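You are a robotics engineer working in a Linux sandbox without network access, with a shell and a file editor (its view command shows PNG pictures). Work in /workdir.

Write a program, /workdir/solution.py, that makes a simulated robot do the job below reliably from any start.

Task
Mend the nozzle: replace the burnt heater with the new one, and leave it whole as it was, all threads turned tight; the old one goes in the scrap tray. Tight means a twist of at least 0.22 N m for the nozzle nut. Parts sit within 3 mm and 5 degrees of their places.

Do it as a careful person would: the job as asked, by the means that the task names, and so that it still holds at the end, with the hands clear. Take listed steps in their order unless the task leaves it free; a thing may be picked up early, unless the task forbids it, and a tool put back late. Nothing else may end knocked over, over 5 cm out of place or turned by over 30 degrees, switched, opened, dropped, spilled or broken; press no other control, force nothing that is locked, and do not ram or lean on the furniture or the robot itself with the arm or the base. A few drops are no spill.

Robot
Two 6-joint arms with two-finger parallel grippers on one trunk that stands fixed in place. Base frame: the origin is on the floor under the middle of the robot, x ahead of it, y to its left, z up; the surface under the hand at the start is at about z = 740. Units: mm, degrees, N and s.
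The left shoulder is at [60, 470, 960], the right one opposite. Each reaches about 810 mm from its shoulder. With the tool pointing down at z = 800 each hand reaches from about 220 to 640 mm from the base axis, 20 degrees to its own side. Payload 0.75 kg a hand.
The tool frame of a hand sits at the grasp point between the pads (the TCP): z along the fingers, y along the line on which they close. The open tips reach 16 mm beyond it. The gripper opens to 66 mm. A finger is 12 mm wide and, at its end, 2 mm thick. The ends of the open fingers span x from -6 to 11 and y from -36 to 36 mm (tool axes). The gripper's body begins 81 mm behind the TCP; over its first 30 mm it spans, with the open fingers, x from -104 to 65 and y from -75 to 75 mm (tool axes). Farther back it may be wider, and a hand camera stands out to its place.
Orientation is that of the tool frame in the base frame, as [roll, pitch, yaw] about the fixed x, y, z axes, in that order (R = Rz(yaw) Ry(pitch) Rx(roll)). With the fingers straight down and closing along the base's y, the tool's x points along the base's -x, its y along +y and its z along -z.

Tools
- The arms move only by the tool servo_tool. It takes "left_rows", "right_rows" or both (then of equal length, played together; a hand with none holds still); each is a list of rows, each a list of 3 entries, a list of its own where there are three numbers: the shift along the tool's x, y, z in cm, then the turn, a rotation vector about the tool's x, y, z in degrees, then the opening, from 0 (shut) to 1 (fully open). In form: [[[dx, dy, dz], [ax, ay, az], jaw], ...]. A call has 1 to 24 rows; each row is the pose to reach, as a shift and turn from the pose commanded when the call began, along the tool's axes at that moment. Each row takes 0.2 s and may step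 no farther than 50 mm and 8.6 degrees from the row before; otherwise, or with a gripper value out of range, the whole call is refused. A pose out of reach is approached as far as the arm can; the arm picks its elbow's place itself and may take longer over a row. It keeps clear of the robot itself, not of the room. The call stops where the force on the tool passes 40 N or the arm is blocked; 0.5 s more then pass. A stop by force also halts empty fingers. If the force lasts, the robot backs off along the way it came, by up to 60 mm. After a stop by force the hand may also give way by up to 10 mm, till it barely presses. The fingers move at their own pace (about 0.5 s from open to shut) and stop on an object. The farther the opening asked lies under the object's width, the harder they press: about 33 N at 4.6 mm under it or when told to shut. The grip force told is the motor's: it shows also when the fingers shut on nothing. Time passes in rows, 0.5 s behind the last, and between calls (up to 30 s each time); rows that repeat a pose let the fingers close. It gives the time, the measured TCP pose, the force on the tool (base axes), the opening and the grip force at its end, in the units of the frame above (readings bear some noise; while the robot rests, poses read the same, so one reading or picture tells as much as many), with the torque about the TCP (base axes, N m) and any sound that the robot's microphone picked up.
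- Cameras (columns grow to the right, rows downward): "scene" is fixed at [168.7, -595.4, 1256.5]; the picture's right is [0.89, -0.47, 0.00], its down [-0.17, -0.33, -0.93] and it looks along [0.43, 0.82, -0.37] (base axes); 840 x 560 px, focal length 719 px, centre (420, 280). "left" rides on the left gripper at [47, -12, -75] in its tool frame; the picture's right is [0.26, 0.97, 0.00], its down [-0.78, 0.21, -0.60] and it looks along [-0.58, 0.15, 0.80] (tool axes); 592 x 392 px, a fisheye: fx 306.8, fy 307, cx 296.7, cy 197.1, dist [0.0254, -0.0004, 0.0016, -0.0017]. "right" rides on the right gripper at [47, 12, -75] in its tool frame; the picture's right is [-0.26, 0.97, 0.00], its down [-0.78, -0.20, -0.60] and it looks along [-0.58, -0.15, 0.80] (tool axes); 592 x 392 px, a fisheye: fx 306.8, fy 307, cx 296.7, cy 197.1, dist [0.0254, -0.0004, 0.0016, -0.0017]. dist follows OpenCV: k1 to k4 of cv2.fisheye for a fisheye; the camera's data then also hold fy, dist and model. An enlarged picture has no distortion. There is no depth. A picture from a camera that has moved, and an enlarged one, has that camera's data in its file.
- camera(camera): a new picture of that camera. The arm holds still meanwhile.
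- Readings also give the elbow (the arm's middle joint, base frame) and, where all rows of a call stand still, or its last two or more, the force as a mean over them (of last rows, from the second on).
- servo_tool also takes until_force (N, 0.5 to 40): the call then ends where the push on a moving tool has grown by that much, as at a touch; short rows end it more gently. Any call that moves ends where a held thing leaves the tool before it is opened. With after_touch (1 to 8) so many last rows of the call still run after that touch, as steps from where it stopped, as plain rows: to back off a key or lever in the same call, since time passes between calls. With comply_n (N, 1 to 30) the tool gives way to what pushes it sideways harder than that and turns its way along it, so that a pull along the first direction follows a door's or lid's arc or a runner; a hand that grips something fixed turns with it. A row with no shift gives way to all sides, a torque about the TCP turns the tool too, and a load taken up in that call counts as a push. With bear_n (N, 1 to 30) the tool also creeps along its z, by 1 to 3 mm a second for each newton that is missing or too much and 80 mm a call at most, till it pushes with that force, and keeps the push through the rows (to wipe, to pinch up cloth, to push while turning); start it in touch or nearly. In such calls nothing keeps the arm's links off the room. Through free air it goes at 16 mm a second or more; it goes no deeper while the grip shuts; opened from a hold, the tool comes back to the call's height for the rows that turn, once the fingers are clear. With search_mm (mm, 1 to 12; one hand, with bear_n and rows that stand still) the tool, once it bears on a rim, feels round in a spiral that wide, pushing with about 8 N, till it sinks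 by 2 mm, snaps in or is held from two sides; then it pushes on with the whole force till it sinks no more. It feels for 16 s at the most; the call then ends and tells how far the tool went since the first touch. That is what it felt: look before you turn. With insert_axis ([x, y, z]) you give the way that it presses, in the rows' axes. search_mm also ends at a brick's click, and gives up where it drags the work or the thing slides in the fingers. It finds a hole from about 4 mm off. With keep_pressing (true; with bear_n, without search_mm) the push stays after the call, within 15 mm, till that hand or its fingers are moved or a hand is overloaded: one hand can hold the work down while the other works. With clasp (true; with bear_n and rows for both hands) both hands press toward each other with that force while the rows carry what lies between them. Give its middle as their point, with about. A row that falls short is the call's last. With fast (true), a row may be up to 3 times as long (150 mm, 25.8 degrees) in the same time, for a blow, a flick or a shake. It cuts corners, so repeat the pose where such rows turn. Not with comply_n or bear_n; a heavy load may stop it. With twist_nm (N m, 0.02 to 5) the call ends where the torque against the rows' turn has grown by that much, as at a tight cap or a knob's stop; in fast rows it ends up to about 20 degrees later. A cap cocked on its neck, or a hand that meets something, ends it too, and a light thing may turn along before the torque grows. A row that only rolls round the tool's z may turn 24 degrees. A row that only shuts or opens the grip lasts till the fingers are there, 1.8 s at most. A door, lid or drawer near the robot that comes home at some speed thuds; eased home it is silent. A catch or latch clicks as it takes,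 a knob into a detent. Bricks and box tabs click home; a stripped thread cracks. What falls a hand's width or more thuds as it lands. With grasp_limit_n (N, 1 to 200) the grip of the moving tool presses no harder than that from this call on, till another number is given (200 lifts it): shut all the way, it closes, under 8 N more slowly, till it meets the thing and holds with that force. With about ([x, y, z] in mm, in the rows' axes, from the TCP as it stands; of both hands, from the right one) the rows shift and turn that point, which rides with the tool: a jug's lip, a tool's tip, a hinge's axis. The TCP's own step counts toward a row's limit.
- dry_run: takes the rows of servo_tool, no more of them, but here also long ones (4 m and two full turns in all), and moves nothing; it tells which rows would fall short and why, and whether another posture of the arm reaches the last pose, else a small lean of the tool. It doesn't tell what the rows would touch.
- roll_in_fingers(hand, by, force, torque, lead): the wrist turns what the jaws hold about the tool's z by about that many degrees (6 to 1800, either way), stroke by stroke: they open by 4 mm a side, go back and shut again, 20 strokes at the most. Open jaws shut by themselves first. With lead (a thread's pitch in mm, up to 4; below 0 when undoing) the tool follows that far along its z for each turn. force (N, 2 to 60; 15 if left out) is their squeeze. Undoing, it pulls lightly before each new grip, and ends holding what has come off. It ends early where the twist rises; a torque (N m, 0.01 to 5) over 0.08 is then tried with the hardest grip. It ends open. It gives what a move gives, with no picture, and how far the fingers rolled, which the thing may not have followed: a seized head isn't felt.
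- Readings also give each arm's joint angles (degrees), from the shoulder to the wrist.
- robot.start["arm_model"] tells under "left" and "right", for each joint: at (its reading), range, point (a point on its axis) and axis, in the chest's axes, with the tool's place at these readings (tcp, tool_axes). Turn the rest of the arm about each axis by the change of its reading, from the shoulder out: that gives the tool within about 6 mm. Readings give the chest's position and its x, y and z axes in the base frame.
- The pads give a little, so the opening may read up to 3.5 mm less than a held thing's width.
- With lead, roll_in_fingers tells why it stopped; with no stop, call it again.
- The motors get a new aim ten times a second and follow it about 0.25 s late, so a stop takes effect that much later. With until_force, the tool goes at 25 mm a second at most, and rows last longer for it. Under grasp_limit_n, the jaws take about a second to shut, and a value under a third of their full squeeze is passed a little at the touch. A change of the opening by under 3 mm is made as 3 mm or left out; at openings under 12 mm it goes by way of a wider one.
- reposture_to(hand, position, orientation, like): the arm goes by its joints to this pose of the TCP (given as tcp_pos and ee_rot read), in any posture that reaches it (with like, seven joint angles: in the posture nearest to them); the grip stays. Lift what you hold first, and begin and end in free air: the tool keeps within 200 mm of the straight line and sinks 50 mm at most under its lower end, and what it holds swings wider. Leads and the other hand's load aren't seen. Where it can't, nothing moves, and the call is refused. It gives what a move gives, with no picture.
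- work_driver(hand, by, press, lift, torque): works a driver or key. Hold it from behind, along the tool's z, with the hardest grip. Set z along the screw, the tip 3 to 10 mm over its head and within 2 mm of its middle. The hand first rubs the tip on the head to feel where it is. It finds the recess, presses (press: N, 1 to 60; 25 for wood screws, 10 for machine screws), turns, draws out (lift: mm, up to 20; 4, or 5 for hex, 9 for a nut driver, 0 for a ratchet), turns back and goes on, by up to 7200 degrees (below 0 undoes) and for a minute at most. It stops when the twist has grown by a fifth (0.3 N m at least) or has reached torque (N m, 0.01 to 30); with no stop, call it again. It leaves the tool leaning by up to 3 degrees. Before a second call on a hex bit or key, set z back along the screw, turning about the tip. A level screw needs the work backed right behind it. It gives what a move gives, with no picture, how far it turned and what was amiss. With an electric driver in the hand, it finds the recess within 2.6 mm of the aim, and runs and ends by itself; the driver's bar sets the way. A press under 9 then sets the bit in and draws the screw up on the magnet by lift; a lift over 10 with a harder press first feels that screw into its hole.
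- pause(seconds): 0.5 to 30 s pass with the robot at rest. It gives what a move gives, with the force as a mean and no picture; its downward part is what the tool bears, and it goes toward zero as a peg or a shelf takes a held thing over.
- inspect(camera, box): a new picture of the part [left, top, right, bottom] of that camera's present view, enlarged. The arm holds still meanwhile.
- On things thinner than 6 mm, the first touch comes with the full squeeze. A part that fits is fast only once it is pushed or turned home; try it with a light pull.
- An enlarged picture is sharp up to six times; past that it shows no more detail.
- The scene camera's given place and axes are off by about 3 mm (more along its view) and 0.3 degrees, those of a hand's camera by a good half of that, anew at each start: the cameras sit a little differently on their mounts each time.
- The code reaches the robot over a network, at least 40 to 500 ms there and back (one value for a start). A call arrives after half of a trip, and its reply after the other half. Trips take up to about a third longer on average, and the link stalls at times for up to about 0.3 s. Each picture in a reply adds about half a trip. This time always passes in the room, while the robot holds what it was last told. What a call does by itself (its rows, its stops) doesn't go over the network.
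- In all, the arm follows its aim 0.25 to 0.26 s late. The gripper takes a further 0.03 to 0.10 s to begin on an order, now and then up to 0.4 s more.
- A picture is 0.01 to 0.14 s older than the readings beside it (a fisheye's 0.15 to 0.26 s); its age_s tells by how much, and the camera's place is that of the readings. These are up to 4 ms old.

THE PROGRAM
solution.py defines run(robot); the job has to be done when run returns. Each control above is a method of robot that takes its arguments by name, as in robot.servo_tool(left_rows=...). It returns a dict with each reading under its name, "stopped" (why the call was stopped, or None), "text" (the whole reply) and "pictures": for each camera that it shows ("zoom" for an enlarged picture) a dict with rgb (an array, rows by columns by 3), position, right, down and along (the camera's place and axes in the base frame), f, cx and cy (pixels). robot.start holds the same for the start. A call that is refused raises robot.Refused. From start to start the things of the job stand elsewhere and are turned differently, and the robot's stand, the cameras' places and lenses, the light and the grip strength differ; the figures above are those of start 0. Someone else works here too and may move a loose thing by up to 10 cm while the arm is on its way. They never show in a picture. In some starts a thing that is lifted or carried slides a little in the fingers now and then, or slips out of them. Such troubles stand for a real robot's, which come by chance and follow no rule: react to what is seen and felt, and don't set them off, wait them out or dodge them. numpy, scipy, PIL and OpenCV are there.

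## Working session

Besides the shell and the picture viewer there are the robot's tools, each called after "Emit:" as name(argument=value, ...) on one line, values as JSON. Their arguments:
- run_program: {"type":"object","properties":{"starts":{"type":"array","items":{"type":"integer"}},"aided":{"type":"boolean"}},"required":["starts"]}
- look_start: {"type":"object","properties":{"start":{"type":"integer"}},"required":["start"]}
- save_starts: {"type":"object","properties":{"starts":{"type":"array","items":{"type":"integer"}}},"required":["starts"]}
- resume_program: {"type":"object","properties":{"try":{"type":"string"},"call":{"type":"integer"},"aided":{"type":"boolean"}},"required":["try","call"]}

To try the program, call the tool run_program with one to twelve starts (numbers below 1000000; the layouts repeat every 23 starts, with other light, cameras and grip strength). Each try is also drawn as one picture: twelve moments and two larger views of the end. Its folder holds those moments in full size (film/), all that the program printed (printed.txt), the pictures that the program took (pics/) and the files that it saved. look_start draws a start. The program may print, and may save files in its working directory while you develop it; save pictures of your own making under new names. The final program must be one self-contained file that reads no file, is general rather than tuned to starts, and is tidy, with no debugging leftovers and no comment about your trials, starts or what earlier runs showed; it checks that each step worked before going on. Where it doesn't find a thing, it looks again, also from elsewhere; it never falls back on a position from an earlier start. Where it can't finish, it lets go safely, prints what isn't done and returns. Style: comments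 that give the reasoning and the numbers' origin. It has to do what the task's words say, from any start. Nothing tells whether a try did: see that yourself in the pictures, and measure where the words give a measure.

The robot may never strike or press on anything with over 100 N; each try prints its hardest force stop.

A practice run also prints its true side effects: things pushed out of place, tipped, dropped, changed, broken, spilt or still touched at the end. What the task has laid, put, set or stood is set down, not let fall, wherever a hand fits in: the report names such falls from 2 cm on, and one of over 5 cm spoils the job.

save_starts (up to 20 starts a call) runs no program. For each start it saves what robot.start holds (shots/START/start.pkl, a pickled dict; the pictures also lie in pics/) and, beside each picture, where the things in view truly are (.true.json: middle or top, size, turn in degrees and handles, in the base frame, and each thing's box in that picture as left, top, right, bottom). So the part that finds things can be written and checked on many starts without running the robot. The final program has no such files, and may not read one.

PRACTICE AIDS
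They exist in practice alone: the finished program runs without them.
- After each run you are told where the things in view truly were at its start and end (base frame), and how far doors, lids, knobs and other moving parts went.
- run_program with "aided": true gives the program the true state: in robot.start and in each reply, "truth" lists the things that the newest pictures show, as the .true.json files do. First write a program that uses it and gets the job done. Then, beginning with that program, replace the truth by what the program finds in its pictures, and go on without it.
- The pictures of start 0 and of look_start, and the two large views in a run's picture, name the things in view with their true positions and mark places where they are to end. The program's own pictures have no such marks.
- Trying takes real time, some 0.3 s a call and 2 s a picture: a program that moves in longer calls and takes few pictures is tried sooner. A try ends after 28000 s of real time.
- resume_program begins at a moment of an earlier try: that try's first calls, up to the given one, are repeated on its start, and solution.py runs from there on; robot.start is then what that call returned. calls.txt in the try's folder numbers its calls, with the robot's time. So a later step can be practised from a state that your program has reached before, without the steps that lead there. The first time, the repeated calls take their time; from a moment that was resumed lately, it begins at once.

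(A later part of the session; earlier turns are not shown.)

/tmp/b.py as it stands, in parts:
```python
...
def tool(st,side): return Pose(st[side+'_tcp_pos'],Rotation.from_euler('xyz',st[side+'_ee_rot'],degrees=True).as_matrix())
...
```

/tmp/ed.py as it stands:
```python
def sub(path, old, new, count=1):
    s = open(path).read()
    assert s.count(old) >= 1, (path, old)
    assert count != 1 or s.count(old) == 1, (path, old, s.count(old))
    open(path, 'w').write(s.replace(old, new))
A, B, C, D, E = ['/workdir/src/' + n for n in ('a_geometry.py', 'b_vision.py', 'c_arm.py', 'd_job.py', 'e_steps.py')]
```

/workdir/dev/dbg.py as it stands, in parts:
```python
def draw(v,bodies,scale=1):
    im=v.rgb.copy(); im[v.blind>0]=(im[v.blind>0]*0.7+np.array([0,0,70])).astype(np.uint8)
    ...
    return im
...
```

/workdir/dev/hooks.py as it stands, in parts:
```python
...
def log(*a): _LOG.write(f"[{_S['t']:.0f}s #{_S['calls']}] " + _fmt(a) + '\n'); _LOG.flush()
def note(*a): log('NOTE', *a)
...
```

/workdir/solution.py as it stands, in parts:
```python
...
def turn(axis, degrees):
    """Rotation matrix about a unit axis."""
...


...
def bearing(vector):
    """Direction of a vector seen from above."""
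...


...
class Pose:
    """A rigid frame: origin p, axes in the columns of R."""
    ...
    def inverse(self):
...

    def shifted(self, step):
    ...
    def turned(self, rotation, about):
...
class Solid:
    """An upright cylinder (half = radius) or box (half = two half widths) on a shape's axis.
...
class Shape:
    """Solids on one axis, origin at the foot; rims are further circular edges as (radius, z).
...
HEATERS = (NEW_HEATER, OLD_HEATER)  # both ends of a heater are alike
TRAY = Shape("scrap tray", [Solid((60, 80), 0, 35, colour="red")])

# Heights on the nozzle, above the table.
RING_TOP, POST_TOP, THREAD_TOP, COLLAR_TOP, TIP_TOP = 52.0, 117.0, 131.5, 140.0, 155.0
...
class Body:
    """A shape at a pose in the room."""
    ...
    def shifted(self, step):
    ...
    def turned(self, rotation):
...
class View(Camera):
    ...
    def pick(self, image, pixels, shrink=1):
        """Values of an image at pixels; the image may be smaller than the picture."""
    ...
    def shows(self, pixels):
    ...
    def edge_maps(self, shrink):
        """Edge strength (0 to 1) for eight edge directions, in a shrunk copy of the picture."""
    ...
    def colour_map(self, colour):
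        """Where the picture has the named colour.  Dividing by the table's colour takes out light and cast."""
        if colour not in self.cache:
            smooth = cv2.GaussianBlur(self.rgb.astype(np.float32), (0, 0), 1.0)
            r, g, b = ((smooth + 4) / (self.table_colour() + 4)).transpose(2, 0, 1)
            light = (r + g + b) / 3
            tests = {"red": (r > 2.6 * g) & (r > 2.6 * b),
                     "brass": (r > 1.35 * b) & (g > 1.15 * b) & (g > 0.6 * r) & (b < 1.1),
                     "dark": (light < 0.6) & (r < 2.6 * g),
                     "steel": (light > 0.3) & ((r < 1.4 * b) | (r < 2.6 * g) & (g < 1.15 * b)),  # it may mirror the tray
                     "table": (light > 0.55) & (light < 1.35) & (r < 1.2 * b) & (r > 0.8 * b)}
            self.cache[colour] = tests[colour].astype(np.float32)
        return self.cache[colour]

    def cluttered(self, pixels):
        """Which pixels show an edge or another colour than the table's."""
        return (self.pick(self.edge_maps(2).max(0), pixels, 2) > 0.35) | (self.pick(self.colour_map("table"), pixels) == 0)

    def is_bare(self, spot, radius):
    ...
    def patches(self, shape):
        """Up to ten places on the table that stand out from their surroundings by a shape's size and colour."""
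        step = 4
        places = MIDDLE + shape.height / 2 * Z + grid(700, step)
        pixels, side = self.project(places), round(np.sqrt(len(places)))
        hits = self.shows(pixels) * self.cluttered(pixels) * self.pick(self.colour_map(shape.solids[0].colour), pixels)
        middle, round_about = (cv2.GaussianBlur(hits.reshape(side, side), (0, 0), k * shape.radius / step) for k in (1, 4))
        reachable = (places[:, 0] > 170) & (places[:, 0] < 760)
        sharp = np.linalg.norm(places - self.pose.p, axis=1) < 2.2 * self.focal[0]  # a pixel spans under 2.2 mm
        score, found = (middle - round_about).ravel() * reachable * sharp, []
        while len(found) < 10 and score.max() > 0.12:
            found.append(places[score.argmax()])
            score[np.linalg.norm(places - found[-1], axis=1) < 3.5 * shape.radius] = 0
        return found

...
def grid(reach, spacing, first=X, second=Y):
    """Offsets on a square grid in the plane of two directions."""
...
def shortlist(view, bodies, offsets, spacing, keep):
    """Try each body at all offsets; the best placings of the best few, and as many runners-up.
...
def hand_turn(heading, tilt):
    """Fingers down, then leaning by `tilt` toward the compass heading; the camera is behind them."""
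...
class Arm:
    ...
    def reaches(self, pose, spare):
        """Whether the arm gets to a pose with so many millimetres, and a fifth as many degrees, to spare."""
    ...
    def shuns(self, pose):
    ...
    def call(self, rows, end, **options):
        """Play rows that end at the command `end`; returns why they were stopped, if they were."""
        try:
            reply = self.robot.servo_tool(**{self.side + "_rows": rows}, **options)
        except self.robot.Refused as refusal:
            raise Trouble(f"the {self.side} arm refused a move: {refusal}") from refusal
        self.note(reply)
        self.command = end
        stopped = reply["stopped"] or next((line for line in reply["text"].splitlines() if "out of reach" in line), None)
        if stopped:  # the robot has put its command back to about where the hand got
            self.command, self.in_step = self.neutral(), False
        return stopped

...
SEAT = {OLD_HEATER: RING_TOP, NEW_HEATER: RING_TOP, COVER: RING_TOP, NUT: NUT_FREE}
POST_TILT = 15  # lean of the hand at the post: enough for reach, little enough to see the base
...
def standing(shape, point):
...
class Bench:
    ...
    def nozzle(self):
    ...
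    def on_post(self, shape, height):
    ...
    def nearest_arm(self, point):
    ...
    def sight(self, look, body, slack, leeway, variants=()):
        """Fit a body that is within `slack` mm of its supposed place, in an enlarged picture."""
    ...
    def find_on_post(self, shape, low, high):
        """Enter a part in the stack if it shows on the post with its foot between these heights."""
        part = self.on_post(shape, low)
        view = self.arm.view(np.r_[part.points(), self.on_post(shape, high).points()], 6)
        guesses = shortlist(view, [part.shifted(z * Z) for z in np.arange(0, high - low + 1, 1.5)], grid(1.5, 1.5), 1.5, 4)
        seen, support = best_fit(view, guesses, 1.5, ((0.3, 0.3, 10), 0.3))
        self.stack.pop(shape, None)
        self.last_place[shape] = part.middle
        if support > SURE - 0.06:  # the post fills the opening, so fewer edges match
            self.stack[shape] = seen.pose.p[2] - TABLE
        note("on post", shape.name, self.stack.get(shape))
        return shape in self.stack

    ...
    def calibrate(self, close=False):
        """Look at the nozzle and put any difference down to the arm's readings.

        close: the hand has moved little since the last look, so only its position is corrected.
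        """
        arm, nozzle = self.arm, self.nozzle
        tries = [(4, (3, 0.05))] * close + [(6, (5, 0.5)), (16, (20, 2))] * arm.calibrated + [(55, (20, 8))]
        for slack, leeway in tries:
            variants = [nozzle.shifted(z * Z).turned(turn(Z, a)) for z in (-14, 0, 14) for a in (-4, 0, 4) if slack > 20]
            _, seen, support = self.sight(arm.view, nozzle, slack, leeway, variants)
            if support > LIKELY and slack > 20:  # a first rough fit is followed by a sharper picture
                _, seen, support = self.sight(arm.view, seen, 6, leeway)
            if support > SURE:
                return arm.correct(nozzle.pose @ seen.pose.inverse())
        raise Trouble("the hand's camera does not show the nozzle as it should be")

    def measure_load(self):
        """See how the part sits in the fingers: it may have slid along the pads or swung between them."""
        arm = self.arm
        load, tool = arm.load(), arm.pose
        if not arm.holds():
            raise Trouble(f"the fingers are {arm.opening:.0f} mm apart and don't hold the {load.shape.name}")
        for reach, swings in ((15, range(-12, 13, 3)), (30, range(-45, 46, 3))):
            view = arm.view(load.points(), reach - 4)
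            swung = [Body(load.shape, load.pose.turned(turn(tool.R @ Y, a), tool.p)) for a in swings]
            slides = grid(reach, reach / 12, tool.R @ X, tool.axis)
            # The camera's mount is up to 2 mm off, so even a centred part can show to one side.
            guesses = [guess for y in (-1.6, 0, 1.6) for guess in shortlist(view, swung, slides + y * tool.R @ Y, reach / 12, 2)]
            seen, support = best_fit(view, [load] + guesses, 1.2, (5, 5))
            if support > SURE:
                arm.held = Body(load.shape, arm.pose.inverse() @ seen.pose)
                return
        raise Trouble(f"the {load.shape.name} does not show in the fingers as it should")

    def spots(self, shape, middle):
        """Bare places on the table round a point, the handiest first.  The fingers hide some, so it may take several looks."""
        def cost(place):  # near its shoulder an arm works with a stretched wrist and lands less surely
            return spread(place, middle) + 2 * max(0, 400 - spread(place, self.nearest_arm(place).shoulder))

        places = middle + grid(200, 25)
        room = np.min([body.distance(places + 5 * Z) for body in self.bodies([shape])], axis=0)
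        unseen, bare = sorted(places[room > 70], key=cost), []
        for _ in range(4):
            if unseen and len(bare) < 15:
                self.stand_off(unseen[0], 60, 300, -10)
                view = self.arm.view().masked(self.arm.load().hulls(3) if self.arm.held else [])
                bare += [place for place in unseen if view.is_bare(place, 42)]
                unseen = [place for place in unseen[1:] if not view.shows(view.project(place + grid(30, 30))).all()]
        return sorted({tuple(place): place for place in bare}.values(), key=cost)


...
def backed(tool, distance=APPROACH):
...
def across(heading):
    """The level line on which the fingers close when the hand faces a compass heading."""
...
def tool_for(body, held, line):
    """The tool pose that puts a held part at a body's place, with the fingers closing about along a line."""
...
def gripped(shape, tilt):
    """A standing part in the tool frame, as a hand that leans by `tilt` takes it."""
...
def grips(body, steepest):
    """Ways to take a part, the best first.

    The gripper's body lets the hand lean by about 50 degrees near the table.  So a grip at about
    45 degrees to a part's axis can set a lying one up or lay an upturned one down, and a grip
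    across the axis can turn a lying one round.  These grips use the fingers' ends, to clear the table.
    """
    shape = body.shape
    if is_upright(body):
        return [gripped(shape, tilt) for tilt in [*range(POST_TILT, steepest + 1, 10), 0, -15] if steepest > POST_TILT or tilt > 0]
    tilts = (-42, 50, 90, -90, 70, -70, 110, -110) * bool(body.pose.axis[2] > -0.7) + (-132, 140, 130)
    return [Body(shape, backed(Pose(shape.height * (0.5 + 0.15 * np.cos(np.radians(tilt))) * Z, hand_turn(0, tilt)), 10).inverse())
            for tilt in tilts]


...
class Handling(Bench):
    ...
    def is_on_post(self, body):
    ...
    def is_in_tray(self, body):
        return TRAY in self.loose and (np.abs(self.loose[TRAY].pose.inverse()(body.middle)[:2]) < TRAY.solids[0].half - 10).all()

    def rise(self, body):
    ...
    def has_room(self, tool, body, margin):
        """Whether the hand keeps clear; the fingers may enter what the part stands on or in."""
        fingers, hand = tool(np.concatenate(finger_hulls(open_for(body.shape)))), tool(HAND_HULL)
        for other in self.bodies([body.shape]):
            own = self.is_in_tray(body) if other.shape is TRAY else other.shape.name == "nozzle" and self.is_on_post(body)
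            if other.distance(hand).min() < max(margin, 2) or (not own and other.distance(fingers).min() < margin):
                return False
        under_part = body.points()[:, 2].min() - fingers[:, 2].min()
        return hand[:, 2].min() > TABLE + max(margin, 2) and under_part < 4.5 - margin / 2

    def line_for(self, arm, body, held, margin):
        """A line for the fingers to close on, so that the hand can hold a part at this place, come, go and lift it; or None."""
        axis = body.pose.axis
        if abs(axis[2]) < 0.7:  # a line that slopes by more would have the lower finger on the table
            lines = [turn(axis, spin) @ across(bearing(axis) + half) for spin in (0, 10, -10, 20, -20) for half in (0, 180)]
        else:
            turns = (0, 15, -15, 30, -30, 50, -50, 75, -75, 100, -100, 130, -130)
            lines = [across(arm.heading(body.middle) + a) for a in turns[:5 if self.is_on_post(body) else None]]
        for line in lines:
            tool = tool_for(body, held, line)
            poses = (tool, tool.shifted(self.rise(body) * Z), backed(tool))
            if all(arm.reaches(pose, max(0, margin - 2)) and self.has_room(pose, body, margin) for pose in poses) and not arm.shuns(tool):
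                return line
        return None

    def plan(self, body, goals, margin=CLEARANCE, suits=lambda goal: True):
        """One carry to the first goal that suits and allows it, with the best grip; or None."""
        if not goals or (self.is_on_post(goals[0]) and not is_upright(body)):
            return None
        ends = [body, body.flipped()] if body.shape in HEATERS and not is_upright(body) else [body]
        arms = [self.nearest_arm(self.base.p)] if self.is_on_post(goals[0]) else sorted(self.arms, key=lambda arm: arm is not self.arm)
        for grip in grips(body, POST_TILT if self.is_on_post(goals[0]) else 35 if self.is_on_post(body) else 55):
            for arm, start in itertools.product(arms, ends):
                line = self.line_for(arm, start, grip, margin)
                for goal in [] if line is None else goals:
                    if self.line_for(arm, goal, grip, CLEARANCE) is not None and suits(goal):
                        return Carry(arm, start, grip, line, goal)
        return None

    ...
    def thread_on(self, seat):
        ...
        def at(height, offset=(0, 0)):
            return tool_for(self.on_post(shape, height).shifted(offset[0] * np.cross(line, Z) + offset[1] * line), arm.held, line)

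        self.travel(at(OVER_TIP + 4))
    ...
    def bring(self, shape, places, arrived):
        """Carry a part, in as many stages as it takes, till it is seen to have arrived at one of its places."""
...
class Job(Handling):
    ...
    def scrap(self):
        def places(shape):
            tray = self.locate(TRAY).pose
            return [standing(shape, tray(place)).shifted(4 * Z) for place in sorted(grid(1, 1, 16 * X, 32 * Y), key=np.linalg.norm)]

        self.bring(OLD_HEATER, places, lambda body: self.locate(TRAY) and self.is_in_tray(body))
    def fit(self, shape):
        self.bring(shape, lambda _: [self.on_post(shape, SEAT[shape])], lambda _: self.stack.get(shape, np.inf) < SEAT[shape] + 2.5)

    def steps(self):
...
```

```bash
cd /workdir; awk '/#21[5-9]\]|#2[2-4][0-9]\]|#25[0-2]\]/' runs/020_start104/log.txt | cut -c1-210; sed -n '238,248p' runs/020_start104/calls.txt
```

```text
[485s #215]   follow let_go<thread_on 7 at [475.72 207.98 906.98] miss [-0.4   0.69 -0.29] way [ 1 -1 -1  1  1 -1] lag [ 0.27 -2.52 -0.64 -0.12  0.13  0.26]
[486s #217] fit f057 sight<calibrate nozzle 0.70 [488.13 196.03 740.  ] axis [0.4  0.05] share 0.86
[486s #217]   corrected by [-0.71  0.94 -0.08] [ 0.26 -0.31  0.42] error [-0.96 -1.83 -0.5 ] [ 2.37  1.16 -1.03]
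[486s #218] fit f058 find_on_post<thread_on cover tube 0.61 [489.38 197.26 792.28] axis [-0.23  0.1 ] share 1.00
[486s #218] NOTE on post cover tube 52.28
[486s #218] NOTE bring nozzle nut left tilt 15.00 from [363.92 226.21 751.73] [-0.   -0.01  1.  ] to [489.3  197.44 877.5 ] [0. 0. 1.]
[495s #219]   follow take<bring 13 at [345.5 231.9 832.5] miss [-0.44  1.4   0.22] way [-1  1  1  1 -1 -1] lag [ 0.18 -0.22  0.24 -0.11 -0.35  0.1 ]
[495s #220] fit f059 sight<examine nozzle nut 0.75 [363.96 225.55 738.73] axis [-0.24 -0.2 ] share 1.00
[495s #220] fit f060 examine<confirm nozzle nut 0.51 [363.92 225.42 763.77] axis [0.32 0.2 ] share 1.00
[499s #221]   follow take<bring 3 at [349.2  230.29 809.5 ] miss [1.39 1.69 0.42] way [ 1  1  1  1 -1  0] lag [ 0.38 -0.05 -0.02  0.23 -0.39 -0.09]
[499s #222] fit f061 sight<examine None
[499s #222] NOTE TROUBLE the nozzle nut is not where it was
[504s #223]   follow stand_off<look_down 20 at [ 265.92  309.04 1039.8 ] miss [-1.1   0.52  0.2 ] way [ 1 -1 -1 -1  1  1] lag [ 0.27 -1.64 -0.75 -0.09  0.49  0.6 ]
[504s #225] fit f062 sight<search nozzle nut 0.21 [153.83  61.03 757.06] axis [56.87  6.94] share 0.64
[504s #226] fit f063 sight<search nozzle nut 0.15 [170.36 317.66 757.  ] axis [-57.19   3.45] share 0.60
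[504s #227] fit f064 sight<search nozzle nut 0.12 [211.4  300.1  757.03] axis [57.29  0.62] share 1.00
[504s #228] fit f065 sight<search nozzle nut 0.15 [155.66 192.26 756.98] axis [57.29 -0.42] share 1.00
[504s #229] fit f066 sight<search nozzle nut 0.28 [489.23 133.95 757.13] axis [29.66 49.02] share 0.73
[504s #230] fit f067 sight<search nozzle nut 0.31 [451.64 235.97 758.52] axis [ 1.71 57.27] share 0.91
[504s #231] fit f068 sight<examine nozzle nut 0.41 [454.83 236.25 753.34] axis [ 1.02 56.69] share 1.00
[504s #231] fit f069 examine<search nozzle nut 0.34 [460.07 256.48 741.25] axis [ -1.33 -56.53] share 1.00
[504s #232] fit f070 sight<search nozzle nut 0.11 [210.59 193.14 757.04] axis [57.27  1.76] share 1.00
[504s #233] fit f071 sight<search nozzle nut 0.72 [346.66 311.73 735.78] axis [0.03 0.39] share 1.00
[504s #234] fit f072 sight<examine nozzle nut 0.72 [346.55 311.71 735.63] axis [0.3  0.61] share 1.00
[504s #234] fit f073 examine<search nozzle nut 0.50 [344.89 312.06 764.83] axis [ 1.95 -0.56] share 1.00
[504s #235] fit f074 sight<search nozzle nut 0.34 [370.67 566.36 757.32] axis [-50.03  27.92] share 1.00
[504s #236] fit f075 sight<examine nozzle nut 0.28 [370.81 564.55 760.87] axis [-52.9   21.94] share 1.00
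[504s #236] fit f076 examine<search nozzle nut 0.28 [346.16 570.08 765.41] axis [ 52.51 -22.71] share 1.00
[504s #237] fit f077 sight<search nozzle nut 0.18 [153.07  61.69 757.05] axis [57.27  1.67] share 0.80
[504s #237] NOTE bring nozzle nut left tilt 15.00 from [346.62 311.85 748.13] [0.01 0.01 1.  ] to [489.3  197.44 877.5 ] [0. 0. 1.]
[546s #239]   follow take<bring 30 at [329.43 303.64 830.4 ] miss [-1.5   1.53 -1.17] way [-1  1  1  1 -1 -1] lag [ 0.32 -0.16  0.54 -0.07 -0.75  0.31]
[546s #240] fit f078 sight<examine nozzle nut 0.75 [349.1  323.69 736.85] axis [ 0.44 -0.59] share 1.00
[546s #240] fit f079 examine<confirm nozzle nut 0.54 [349.35 323.47 761.96] axis [-0.42  0.7 ] share 1.00
[550s #241]   follow take<bring 3 at [335.88 317.55 806.7 ] miss [0.79 1.07 1.42] way [ 1  1  1  1 -1 -1] lag [ 0.41 -0.34  0.1  -0.01 -0.3   0.44]
[550s #242] fit f080 sight<examine nozzle nut 0.75 [349.41 323.22 737.12] axis [ 0.15 -0.08] share 1.00
[550s #242] fit f081 examine<confirm nozzle nut 0.56 [349.62 323.26 762.18] axis [-0.16  0.09] share 1.00
[557s #243]   follow settle<take 10 at [350.32 322.19 758.1 ] miss [-1.22  0.51  0.01] way [ 1  1 -1  1 -1 -1] lag [ 0.28 -0.14 -0.66 -0.62 -0.02  0.96]
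[559s #244]   follow settle<take 4 at [349.32 322.99 757.9 ] miss [-0.37  0.41  0.22] way [ 1  1  1  1 -1 -1] lag [ 0.26 -0.11  0.05 -0.48 -0.03  1.13]
[560s #245] STOPPED stopped in row 1 (left hand): the force on the tool passed its limit at 40 N (the readings are from after the stop); the commanded pose is now the measured one ['left_ft_force: [-2.5, 2.1, 8
[562s #246]   follow lift<take 4 at [346.23 327.08 770.7 ] miss [1.66 0.7  2.9 ] way [ 0 -1  0 -1  1  1] lag [ 0.05 -2.12 -0.31  0.54  0.22 -0.26]
[563s #247]   follow lift<take 4 at [345.83 327.48 799.3 ] miss [2.2  0.52 3.3 ] way [ 1 -1 -1 -1  1  1] lag [ 0.1  -2.12 -0.83  0.54  0.23 -0.47]
[563s #248] fit f082 measure_load<measure_load nozzle nut 0.76 [346.94 327.64 780.07] axis [ 0.48 -0.58] share 0.78
[563s #248]   held [-1.12 -0.58 -1.  ] axis [-14.58   0.33] was [-0.25  0.13 -0.15] [-15.14  -0.22] opening 32.80
[574s #251]   follow thread_on<bring 25 at [488.61 198.66 930.8 ] miss [ 0.4  -0.07  1.95] way [ 1  1 -1 -1  1  1] lag [ 0.12 -0.52 -0.66 -0.09 -0.06  0.43]
[574s #252] fit f083 measure_load<measure_load nozzle nut 0.70 [489.01 197.41 911.24] axis [ 0.22 -0.72] share 0.77
[574s #252]   held [-1.13 -0.76 -0.87] axis [-14.76  -0.22] was [-1.12 -0.58 -1.  ] [-14.58   0.33] opening 32.80
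238 543.4 s servo_tool
239 545.7 s servo_tool
240 545.8 s inspect
241 549.7 s servo_tool
242 549.9 s inspect
243 556.8 s servo_tool
244 558.6 s servo_tool
245 559.7 s servo_tool
246 561.5 s servo_tool
247 563.4 s servo_tool
248 563.6 s inspect
```

```bash
cd /workdir; awk 'length>120 {print FILENAME":"FNR": "length}' src/*.py; python -m pyflakes --version 2>&1 | head -1; python -m pycodestyle --version 2>&1 | head -1; grep -n "^\s*note(" src/*.py | cut -c1-60
```

```text
src/b_vision.py:111: 121
src/b_vision.py:118: 123
src/b_vision.py:136: 123
src/c_arm.py:154: 121
src/d_job.py:230: 123
src/d_job.py:262: 121
src/d_job.py:281: 129
src/d_job.py:289: 127
src/e_steps.py:50: 131
src/e_steps.py:52: 131
src/e_steps.py:77: 129
src/e_steps.py:87: 122
src/e_steps.py:94: 128
src/e_steps.py:97: 124
src/e_steps.py:104: 138
src/e_steps.py:113: 135
src/e_steps.py:227: 130
src/e_steps.py:287: 190
src/e_steps.py:402: 133
src/e_steps.py:409: 122
src/e_steps.py:416: 121
src/e_steps.py:442: 132
src/e_steps.py:447: 132
python3.13: No module named pyflakes
python3.13: No module named pycodestyle
src/a_geometry.py:47:        note("TROUBLE", trouble)
src/d_job.py:236:        note("on post", shape.name, self.st
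src/e_steps.py:241:                note("peck", shape.name, 
src/e_steps.py:250:            note("seat", short)
src/e_steps.py:287:                note("bring", shape.name,
src/e_steps.py:359:        note("grip", arm.pose.p - self.ba
src/e_steps.py:390:                        note("stroke", st
src/e_steps.py:402:            note("tighten", arm.twist, ar
src/e_steps.py:416:            note("stroke", stroke, arm.po
```

View /workdir/runs/020_start110/film.png

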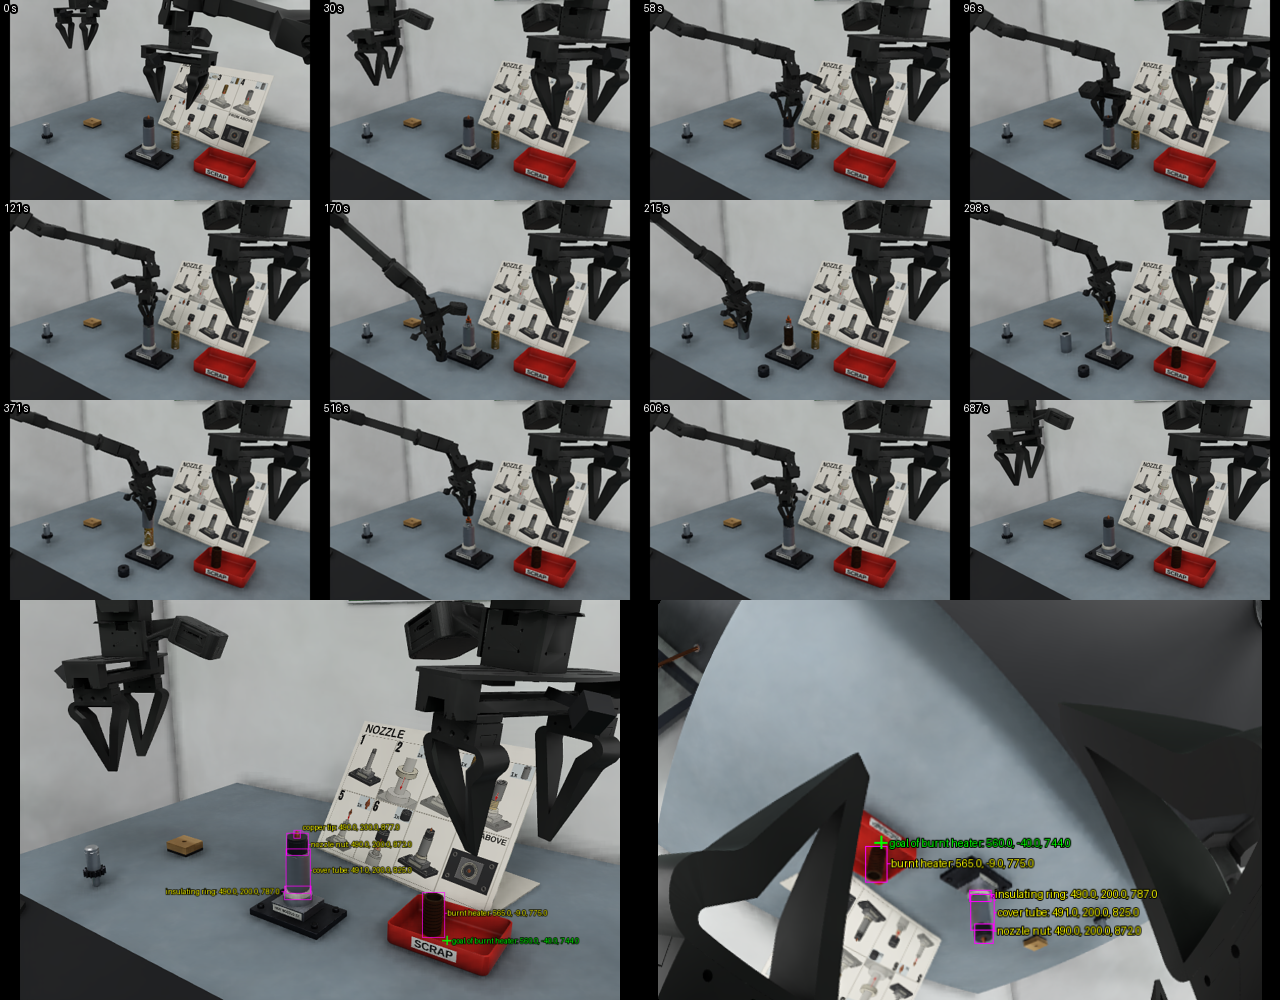

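```bash
cd /workdir; python - <<'EOF'
exec(open('/tmp/ed.py').read())
# ---- vision
sub(B, '''        return (self.pick(self.edge_maps(2).max(0), pixels, 2) > 0.35) | (self.pick(self.colour_map("table"), pixels) == 0)
''', '''        edge = self.pick(self.edge_maps(2).max(0), pixels, 2) > 0.35
        return edge | (self.pick(self.colour_map("table"), pixels) == 0)
''')
sub(B, '''        hits = self.shows(pixels) * self.cluttered(pixels) * self.pick(self.colour_map(shape.solids[0].colour), pixels)
        middle, round_about = (cv2.GaussianBlur(hits.reshape(side, side), (0, 0), k * shape.radius / step) for k in (1, 4))
''', '''        hits = self.shows(pixels) * self.cluttered(pixels) * self.pick(self.colour_map(shape.solids[0].colour), pixels)
        hits = hits.reshape(side, side)
        middle, round_about = (cv2.GaussianBlur(hits, (0, 0), k * shape.radius / step) for k in (1, 4))
''')
sub(B, '''            tests = {"red": (r > 2.6 * g) & (r > 2.6 * b),''', '''            # The tray shows 3.5 to 5 times as much red as green, and steel that mirrors it about half of that.
            tests = {"red": (r > 2.6 * g) & (r > 2.6 * b),''')
sub(B, '''(g < 1.15 * b)),  # it may mirror the tray''', '''(g < 1.15 * b)),''')
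# ---- arm
sub(C, '''        stopped = reply["stopped"] or next((line for line in reply["text"].splitlines() if "out of reach" in line), None)
''', '''        fell_short = [line for line in reply["text"].splitlines() if "out of reach" in line]
        stopped = reply["stopped"] or " ".join(fell_short) or None
''')
# ---- bench
sub(D, '''        guesses = shortlist(view, [part.shifted(z * Z) for z in np.arange(0, high - low + 1, 1.5)], grid(1.5, 1.5), 1.5, 4)
''', '''        raised = [part.shifted(z * Z) for z in np.arange(0, high - low + 1, 1.5)]
        guesses = shortlist(view, raised, grid(1.5, 1.5), 1.5, 4)
''')
sub(D, '''        tries = [(4, (3, 0.05))] * close + [(6, (5, 0.5)), (16, (20, 2))] * arm.calibrated + [(55, (20, 8))]
        for slack, leeway in tries:
            variants = [nozzle.shifted(z * Z).turned(turn(Z, a)) for z in (-14, 0, 14) for a in (-4, 0, 4) if slack > 20]
            _, seen, support = self.sight(arm.view, nozzle, slack, leeway, variants)
''', '''        # Ever wider searches; the last covers a camera that is 6 degrees off at half a metre.
        tries = [(4, (3, 0.05))] * close + [(6, (5, 0.5)), (16, (20, 2))] * arm.calibrated + [(55, (20, 8))]
        variants = [nozzle.shifted(z * Z).turned(turn(Z, a)) for z in (-14, 0, 14) for a in (-4, 0, 4)]
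        for slack, leeway in tries:
            _, seen, support = self.sight(arm.view, nozzle, slack, leeway, variants if slack > 20 else [])
''')
sub(D, '''            guesses = [guess for y in (-1.6, 0, 1.6) for guess in shortlist(view, swung, slides + y * tool.R @ Y, reach / 12, 2)]
''', '''            guesses = [guess for y in (-1.6, 0, 1.6)
                       for guess in shortlist(view, swung, slides + y * tool.R @ Y, reach / 12, 2)]
''')
sub(D, '''        """Bare places on the table round a point, the handiest first.  The fingers hide some, so it may take several looks."""
''', '''        """Bare places on the table round a point, the handiest first.

        A place needs 70 mm to the known things, for the open hand, and 42 mm of plain table in a
        picture, for the unknown ones.  The fingers hide some places, so it may take several looks.
        """
''')
# ---- handling
sub(E, '''        return [gripped(shape, tilt) for tilt in [*range(POST_TILT, steepest + 1, 10), 0, -15] if steepest > POST_TILT or tilt > 0]
    tilts = (-42, 50, 90, -90, 70, -70, 110, -110) * bool(body.pose.axis[2] > -0.7) + (-132, 140, 130)
    return [Body(shape, backed(Pose(shape.height * (0.5 + 0.15 * np.cos(np.radians(tilt))) * Z, hand_turn(0, tilt)), 10).inverse())
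            for tilt in tilts]
''', '''        tilts = [*range(POST_TILT, steepest + 1, 10)] + [0, -15] * (steepest > POST_TILT)
        return [gripped(shape, tilt) for tilt in tilts]
    tilts = (-42, 50, 90, -90, 70, -70, 110, -110) * bool(body.pose.axis[2] > -0.7) + (-132, 140, 130)
    tools = [Pose(shape.height * (0.5 + 0.15 * np.cos(np.radians(tilt))) * Z, hand_turn(0, tilt)) for tilt in tilts]
    return [Body(shape, backed(tool, 10).inverse()) for tool in tools]
''')
sub(E, '''        return TRAY in self.loose and (np.abs(self.loose[TRAY].pose.inverse()(body.middle)[:2]) < TRAY.solids[0].half - 10).all()
''', '''        tray = self.loose.get(TRAY)
        return bool(tray) and (np.abs(tray.pose.inverse()(body.middle)[:2]) < TRAY.solids[0].half - 10).all()
''')
sub(E, '''            own = self.is_in_tray(body) if other.shape is TRAY else other.shape.name == "nozzle" and self.is_on_post(body)
''', '''            own = (other.shape is TRAY and self.is_in_tray(body)
                   or other.shape.name == "nozzle" and self.is_on_post(body))
''')
sub(E, '''        """A line for the fingers to close on, so that the hand can hold a part at this place, come, go and lift it; or None."""
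        axis = body.pose.axis
        if abs(axis[2]) < 0.7:  # a line that slopes by more would have the lower finger on the table
            lines = [turn(axis, spin) @ across(bearing(axis) + half) for spin in (0, 10, -10, 20, -20) for half in (0, 180)]
''', '''        """A line for the fingers to close on with which the hand can come, hold the part here and lift it; or None."""
        axis = body.pose.axis
        if abs(axis[2]) < 0.7:
            slopes_of_line = (0, 10, -10, 20, -20)  # more would have the lower finger on the table
            lines = [turn(axis, a) @ across(bearing(axis) + half) for a in slopes_of_line for half in (0, 180)]
''')
sub(E, '''            if all(arm.reaches(pose, max(0, margin - 2)) and self.has_room(pose, body, margin) for pose in poses) and not arm.shuns(tool):
                return line
''', '''            if not arm.shuns(tool) and all(arm.reaches(pose, max(0, margin - 2)) and self.has_room(pose, body, margin)
                                           for pose in poses):
                return line
''')
sub(E, '''        arms = [self.nearest_arm(self.base.p)] if self.is_on_post(goals[0]) else sorted(self.arms, key=lambda arm: arm is not self.arm)
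        for grip in grips(body, POST_TILT if self.is_on_post(goals[0]) else 35 if self.is_on_post(body) else 55):
''', '''        if self.is_on_post(goals[0]):
            arms, steepest = [self.nearest_arm(self.base.p)], POST_TILT
        else:
            arms, steepest = sorted(self.arms, key=lambda arm: arm is not self.arm), 35 if self.is_on_post(body) else 55
        for grip in grips(body, steepest):
''')
sub(E, '''            return tool_for(self.on_post(shape, height).shifted(offset[0] * np.cross(line, Z) + offset[1] * line), arm.held, line)
''', '''            aside = offset[0] * np.cross(line, Z) + offset[1] * line
            return tool_for(self.on_post(shape, height).shifted(aside), arm.held, line)
''')
sub(E, '''            return [standing(shape, tray(place)).shifted(4 * Z) for place in sorted(grid(1, 1, 16 * X, 32 * Y), key=np.linalg.norm)]
''', '''            offsets = sorted(grid(1, 1, 16 * X, 32 * Y), key=np.linalg.norm)  # the open fingers still clear the walls
            return [standing(shape, tray(offset)).shifted(TRAY_FLOOR * Z) for offset in offsets]
''')
sub(A, '''TRAY = Shape("scrap tray", [Solid((60, 80), 0, 35, colour="red")])
''', '''TRAY = Shape("scrap tray", [Solid((60, 80), 0, 35, colour="red")])
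TRAY_FLOOR = 4.0
''')
sub(E, '''        self.bring(shape, lambda _: [self.on_post(shape, SEAT[shape])], lambda _: self.stack.get(shape, np.inf) < SEAT[shape] + 2.5)
''', '''        """Put a part on the post; it has to show within 2.5 mm of its seat, where the task allows 3."""
        self.bring(shape, lambda _: [self.on_post(shape, SEAT[shape])],
                   lambda _: self.stack.get(shape, np.inf) < SEAT[shape] + 2.5)
''')
EOF
cat > dev/build.sh <<'EOF'
#!/bin/bash
cd /workdir
if [ "$1" = final ]; then cat src/[a-z]_*.py | sed '/^\s*note(/d' > solution.py
else { cat src/[a-z]_*.py; echo; echo; sed '/^def loadpic/,$d' dev/dbg.py; cat dev/hooks.py; } > solution.py; fi
python3 -m py_compile solution.py && wc -l solution.py
EOF
dev/build.sh final; awk 'length>120 {print FILENAME":"FNR": "length}' solution.py
```

```text
1671 solution.py
solution.py:1604: 122
```

```bash
cd /workdir; dev/build.sh; cat > dev/s.sh <<'EOF'
#!/bin/bash
# summary of a batch
cd /workdir
for d in runs/$1_*; do echo "== $d $(grep -c 'NOTE peck' $d/log.txt) pecks; tighten: $(grep 'NOTE tighten' $d/log.txt | awk '{print $5}' | tail -2 | tr '\n' ' ') lowest fits: $(grep -E 'fit f[0-9]+ (sight<calibrate|measure_load|find_on_post)' $d/log.txt | grep -oE ' (nozzle|nut|tube|heater) 0\.[0-9]+' | sort -k2 | head -3 | tr '\n' ' ')"; grep "TROUBLE\|STOPPED\|TEXT" $d/log.txt | grep -v "twist\|torque\|NOTE TROUBLE.*held thing" | cut -c1-130; done
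EOF
chmod +x dev/s.sh; dev/s.sh 020
```

```text
1745 solution.py
== runs/020_start100 6 pecks; tighten: -0.47 -0.51  lowest fits:  heater 0.49  tube 0.54  nozzle 0.61 
[359s #149] STOPPED stopped in row 18 (left hand): the held thing left the tool; the commanded pose is now the measured one ['left
== runs/020_start101 6 pecks; tighten: -0.45 -0.50  lowest fits:  heater 0.55  tube 0.60  nozzle 0.62 
== runs/020_start102 6 pecks; tighten: -0.45 -0.50  lowest fits:  heater 0.58  nozzle 0.60  tube 0.62 
== runs/020_start103 6 pecks; tighten: -0.46 -0.48  lowest fits:  heater 0.52  tube 0.60  nozzle 0.61 
== runs/020_start104 6 pecks; tighten: -0.44 -0.51  lowest fits:  heater 0.52  tube 0.61  nozzle 0.65 
[499s #222] NOTE TROUBLE the nozzle nut is not where it was
[560s #245] STOPPED stopped in row 1 (left hand): the force on the tool passed its limit at 40 N (the readings are from after the 
== runs/020_start105 6 pecks; tighten: -0.47 -0.48  lowest fits:  heater 0.52  tube 0.56  nozzle 0.60 
== runs/020_start106 6 pecks; tighten: -0.45 -0.51  lowest fits:  heater 0.51  tube 0.58  nozzle 0.65 
== runs/020_start107 6 pecks; tighten: -0.44 -0.48  lowest fits:  heater 0.56  tube 0.63  nozzle 0.64 
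== runs/020_start108 6 pecks; tighten: -0.47 -0.46  lowest fits:  heater 0.53  tube 0.60  nozzle 0.65 
== runs/020_start109 6 pecks; tighten: -0.47 -0.54  lowest fits:  heater 0.54  tube 0.61  nozzle 0.67 
== runs/020_start110 6 pecks; tighten: -0.45 -0.52  lowest fits:  heater 0.58  tube 0.62  nozzle 0.68 
[429s #197] STOPPED stopped in row 6 (left hand): the held thing left the tool; the commanded pose is now the measured one ['left_
== runs/020_start111 6 pecks; tighten: -0.46 -0.51  lowest fits:  heater 0.51  tube 0.59  nozzle 0.65 
```

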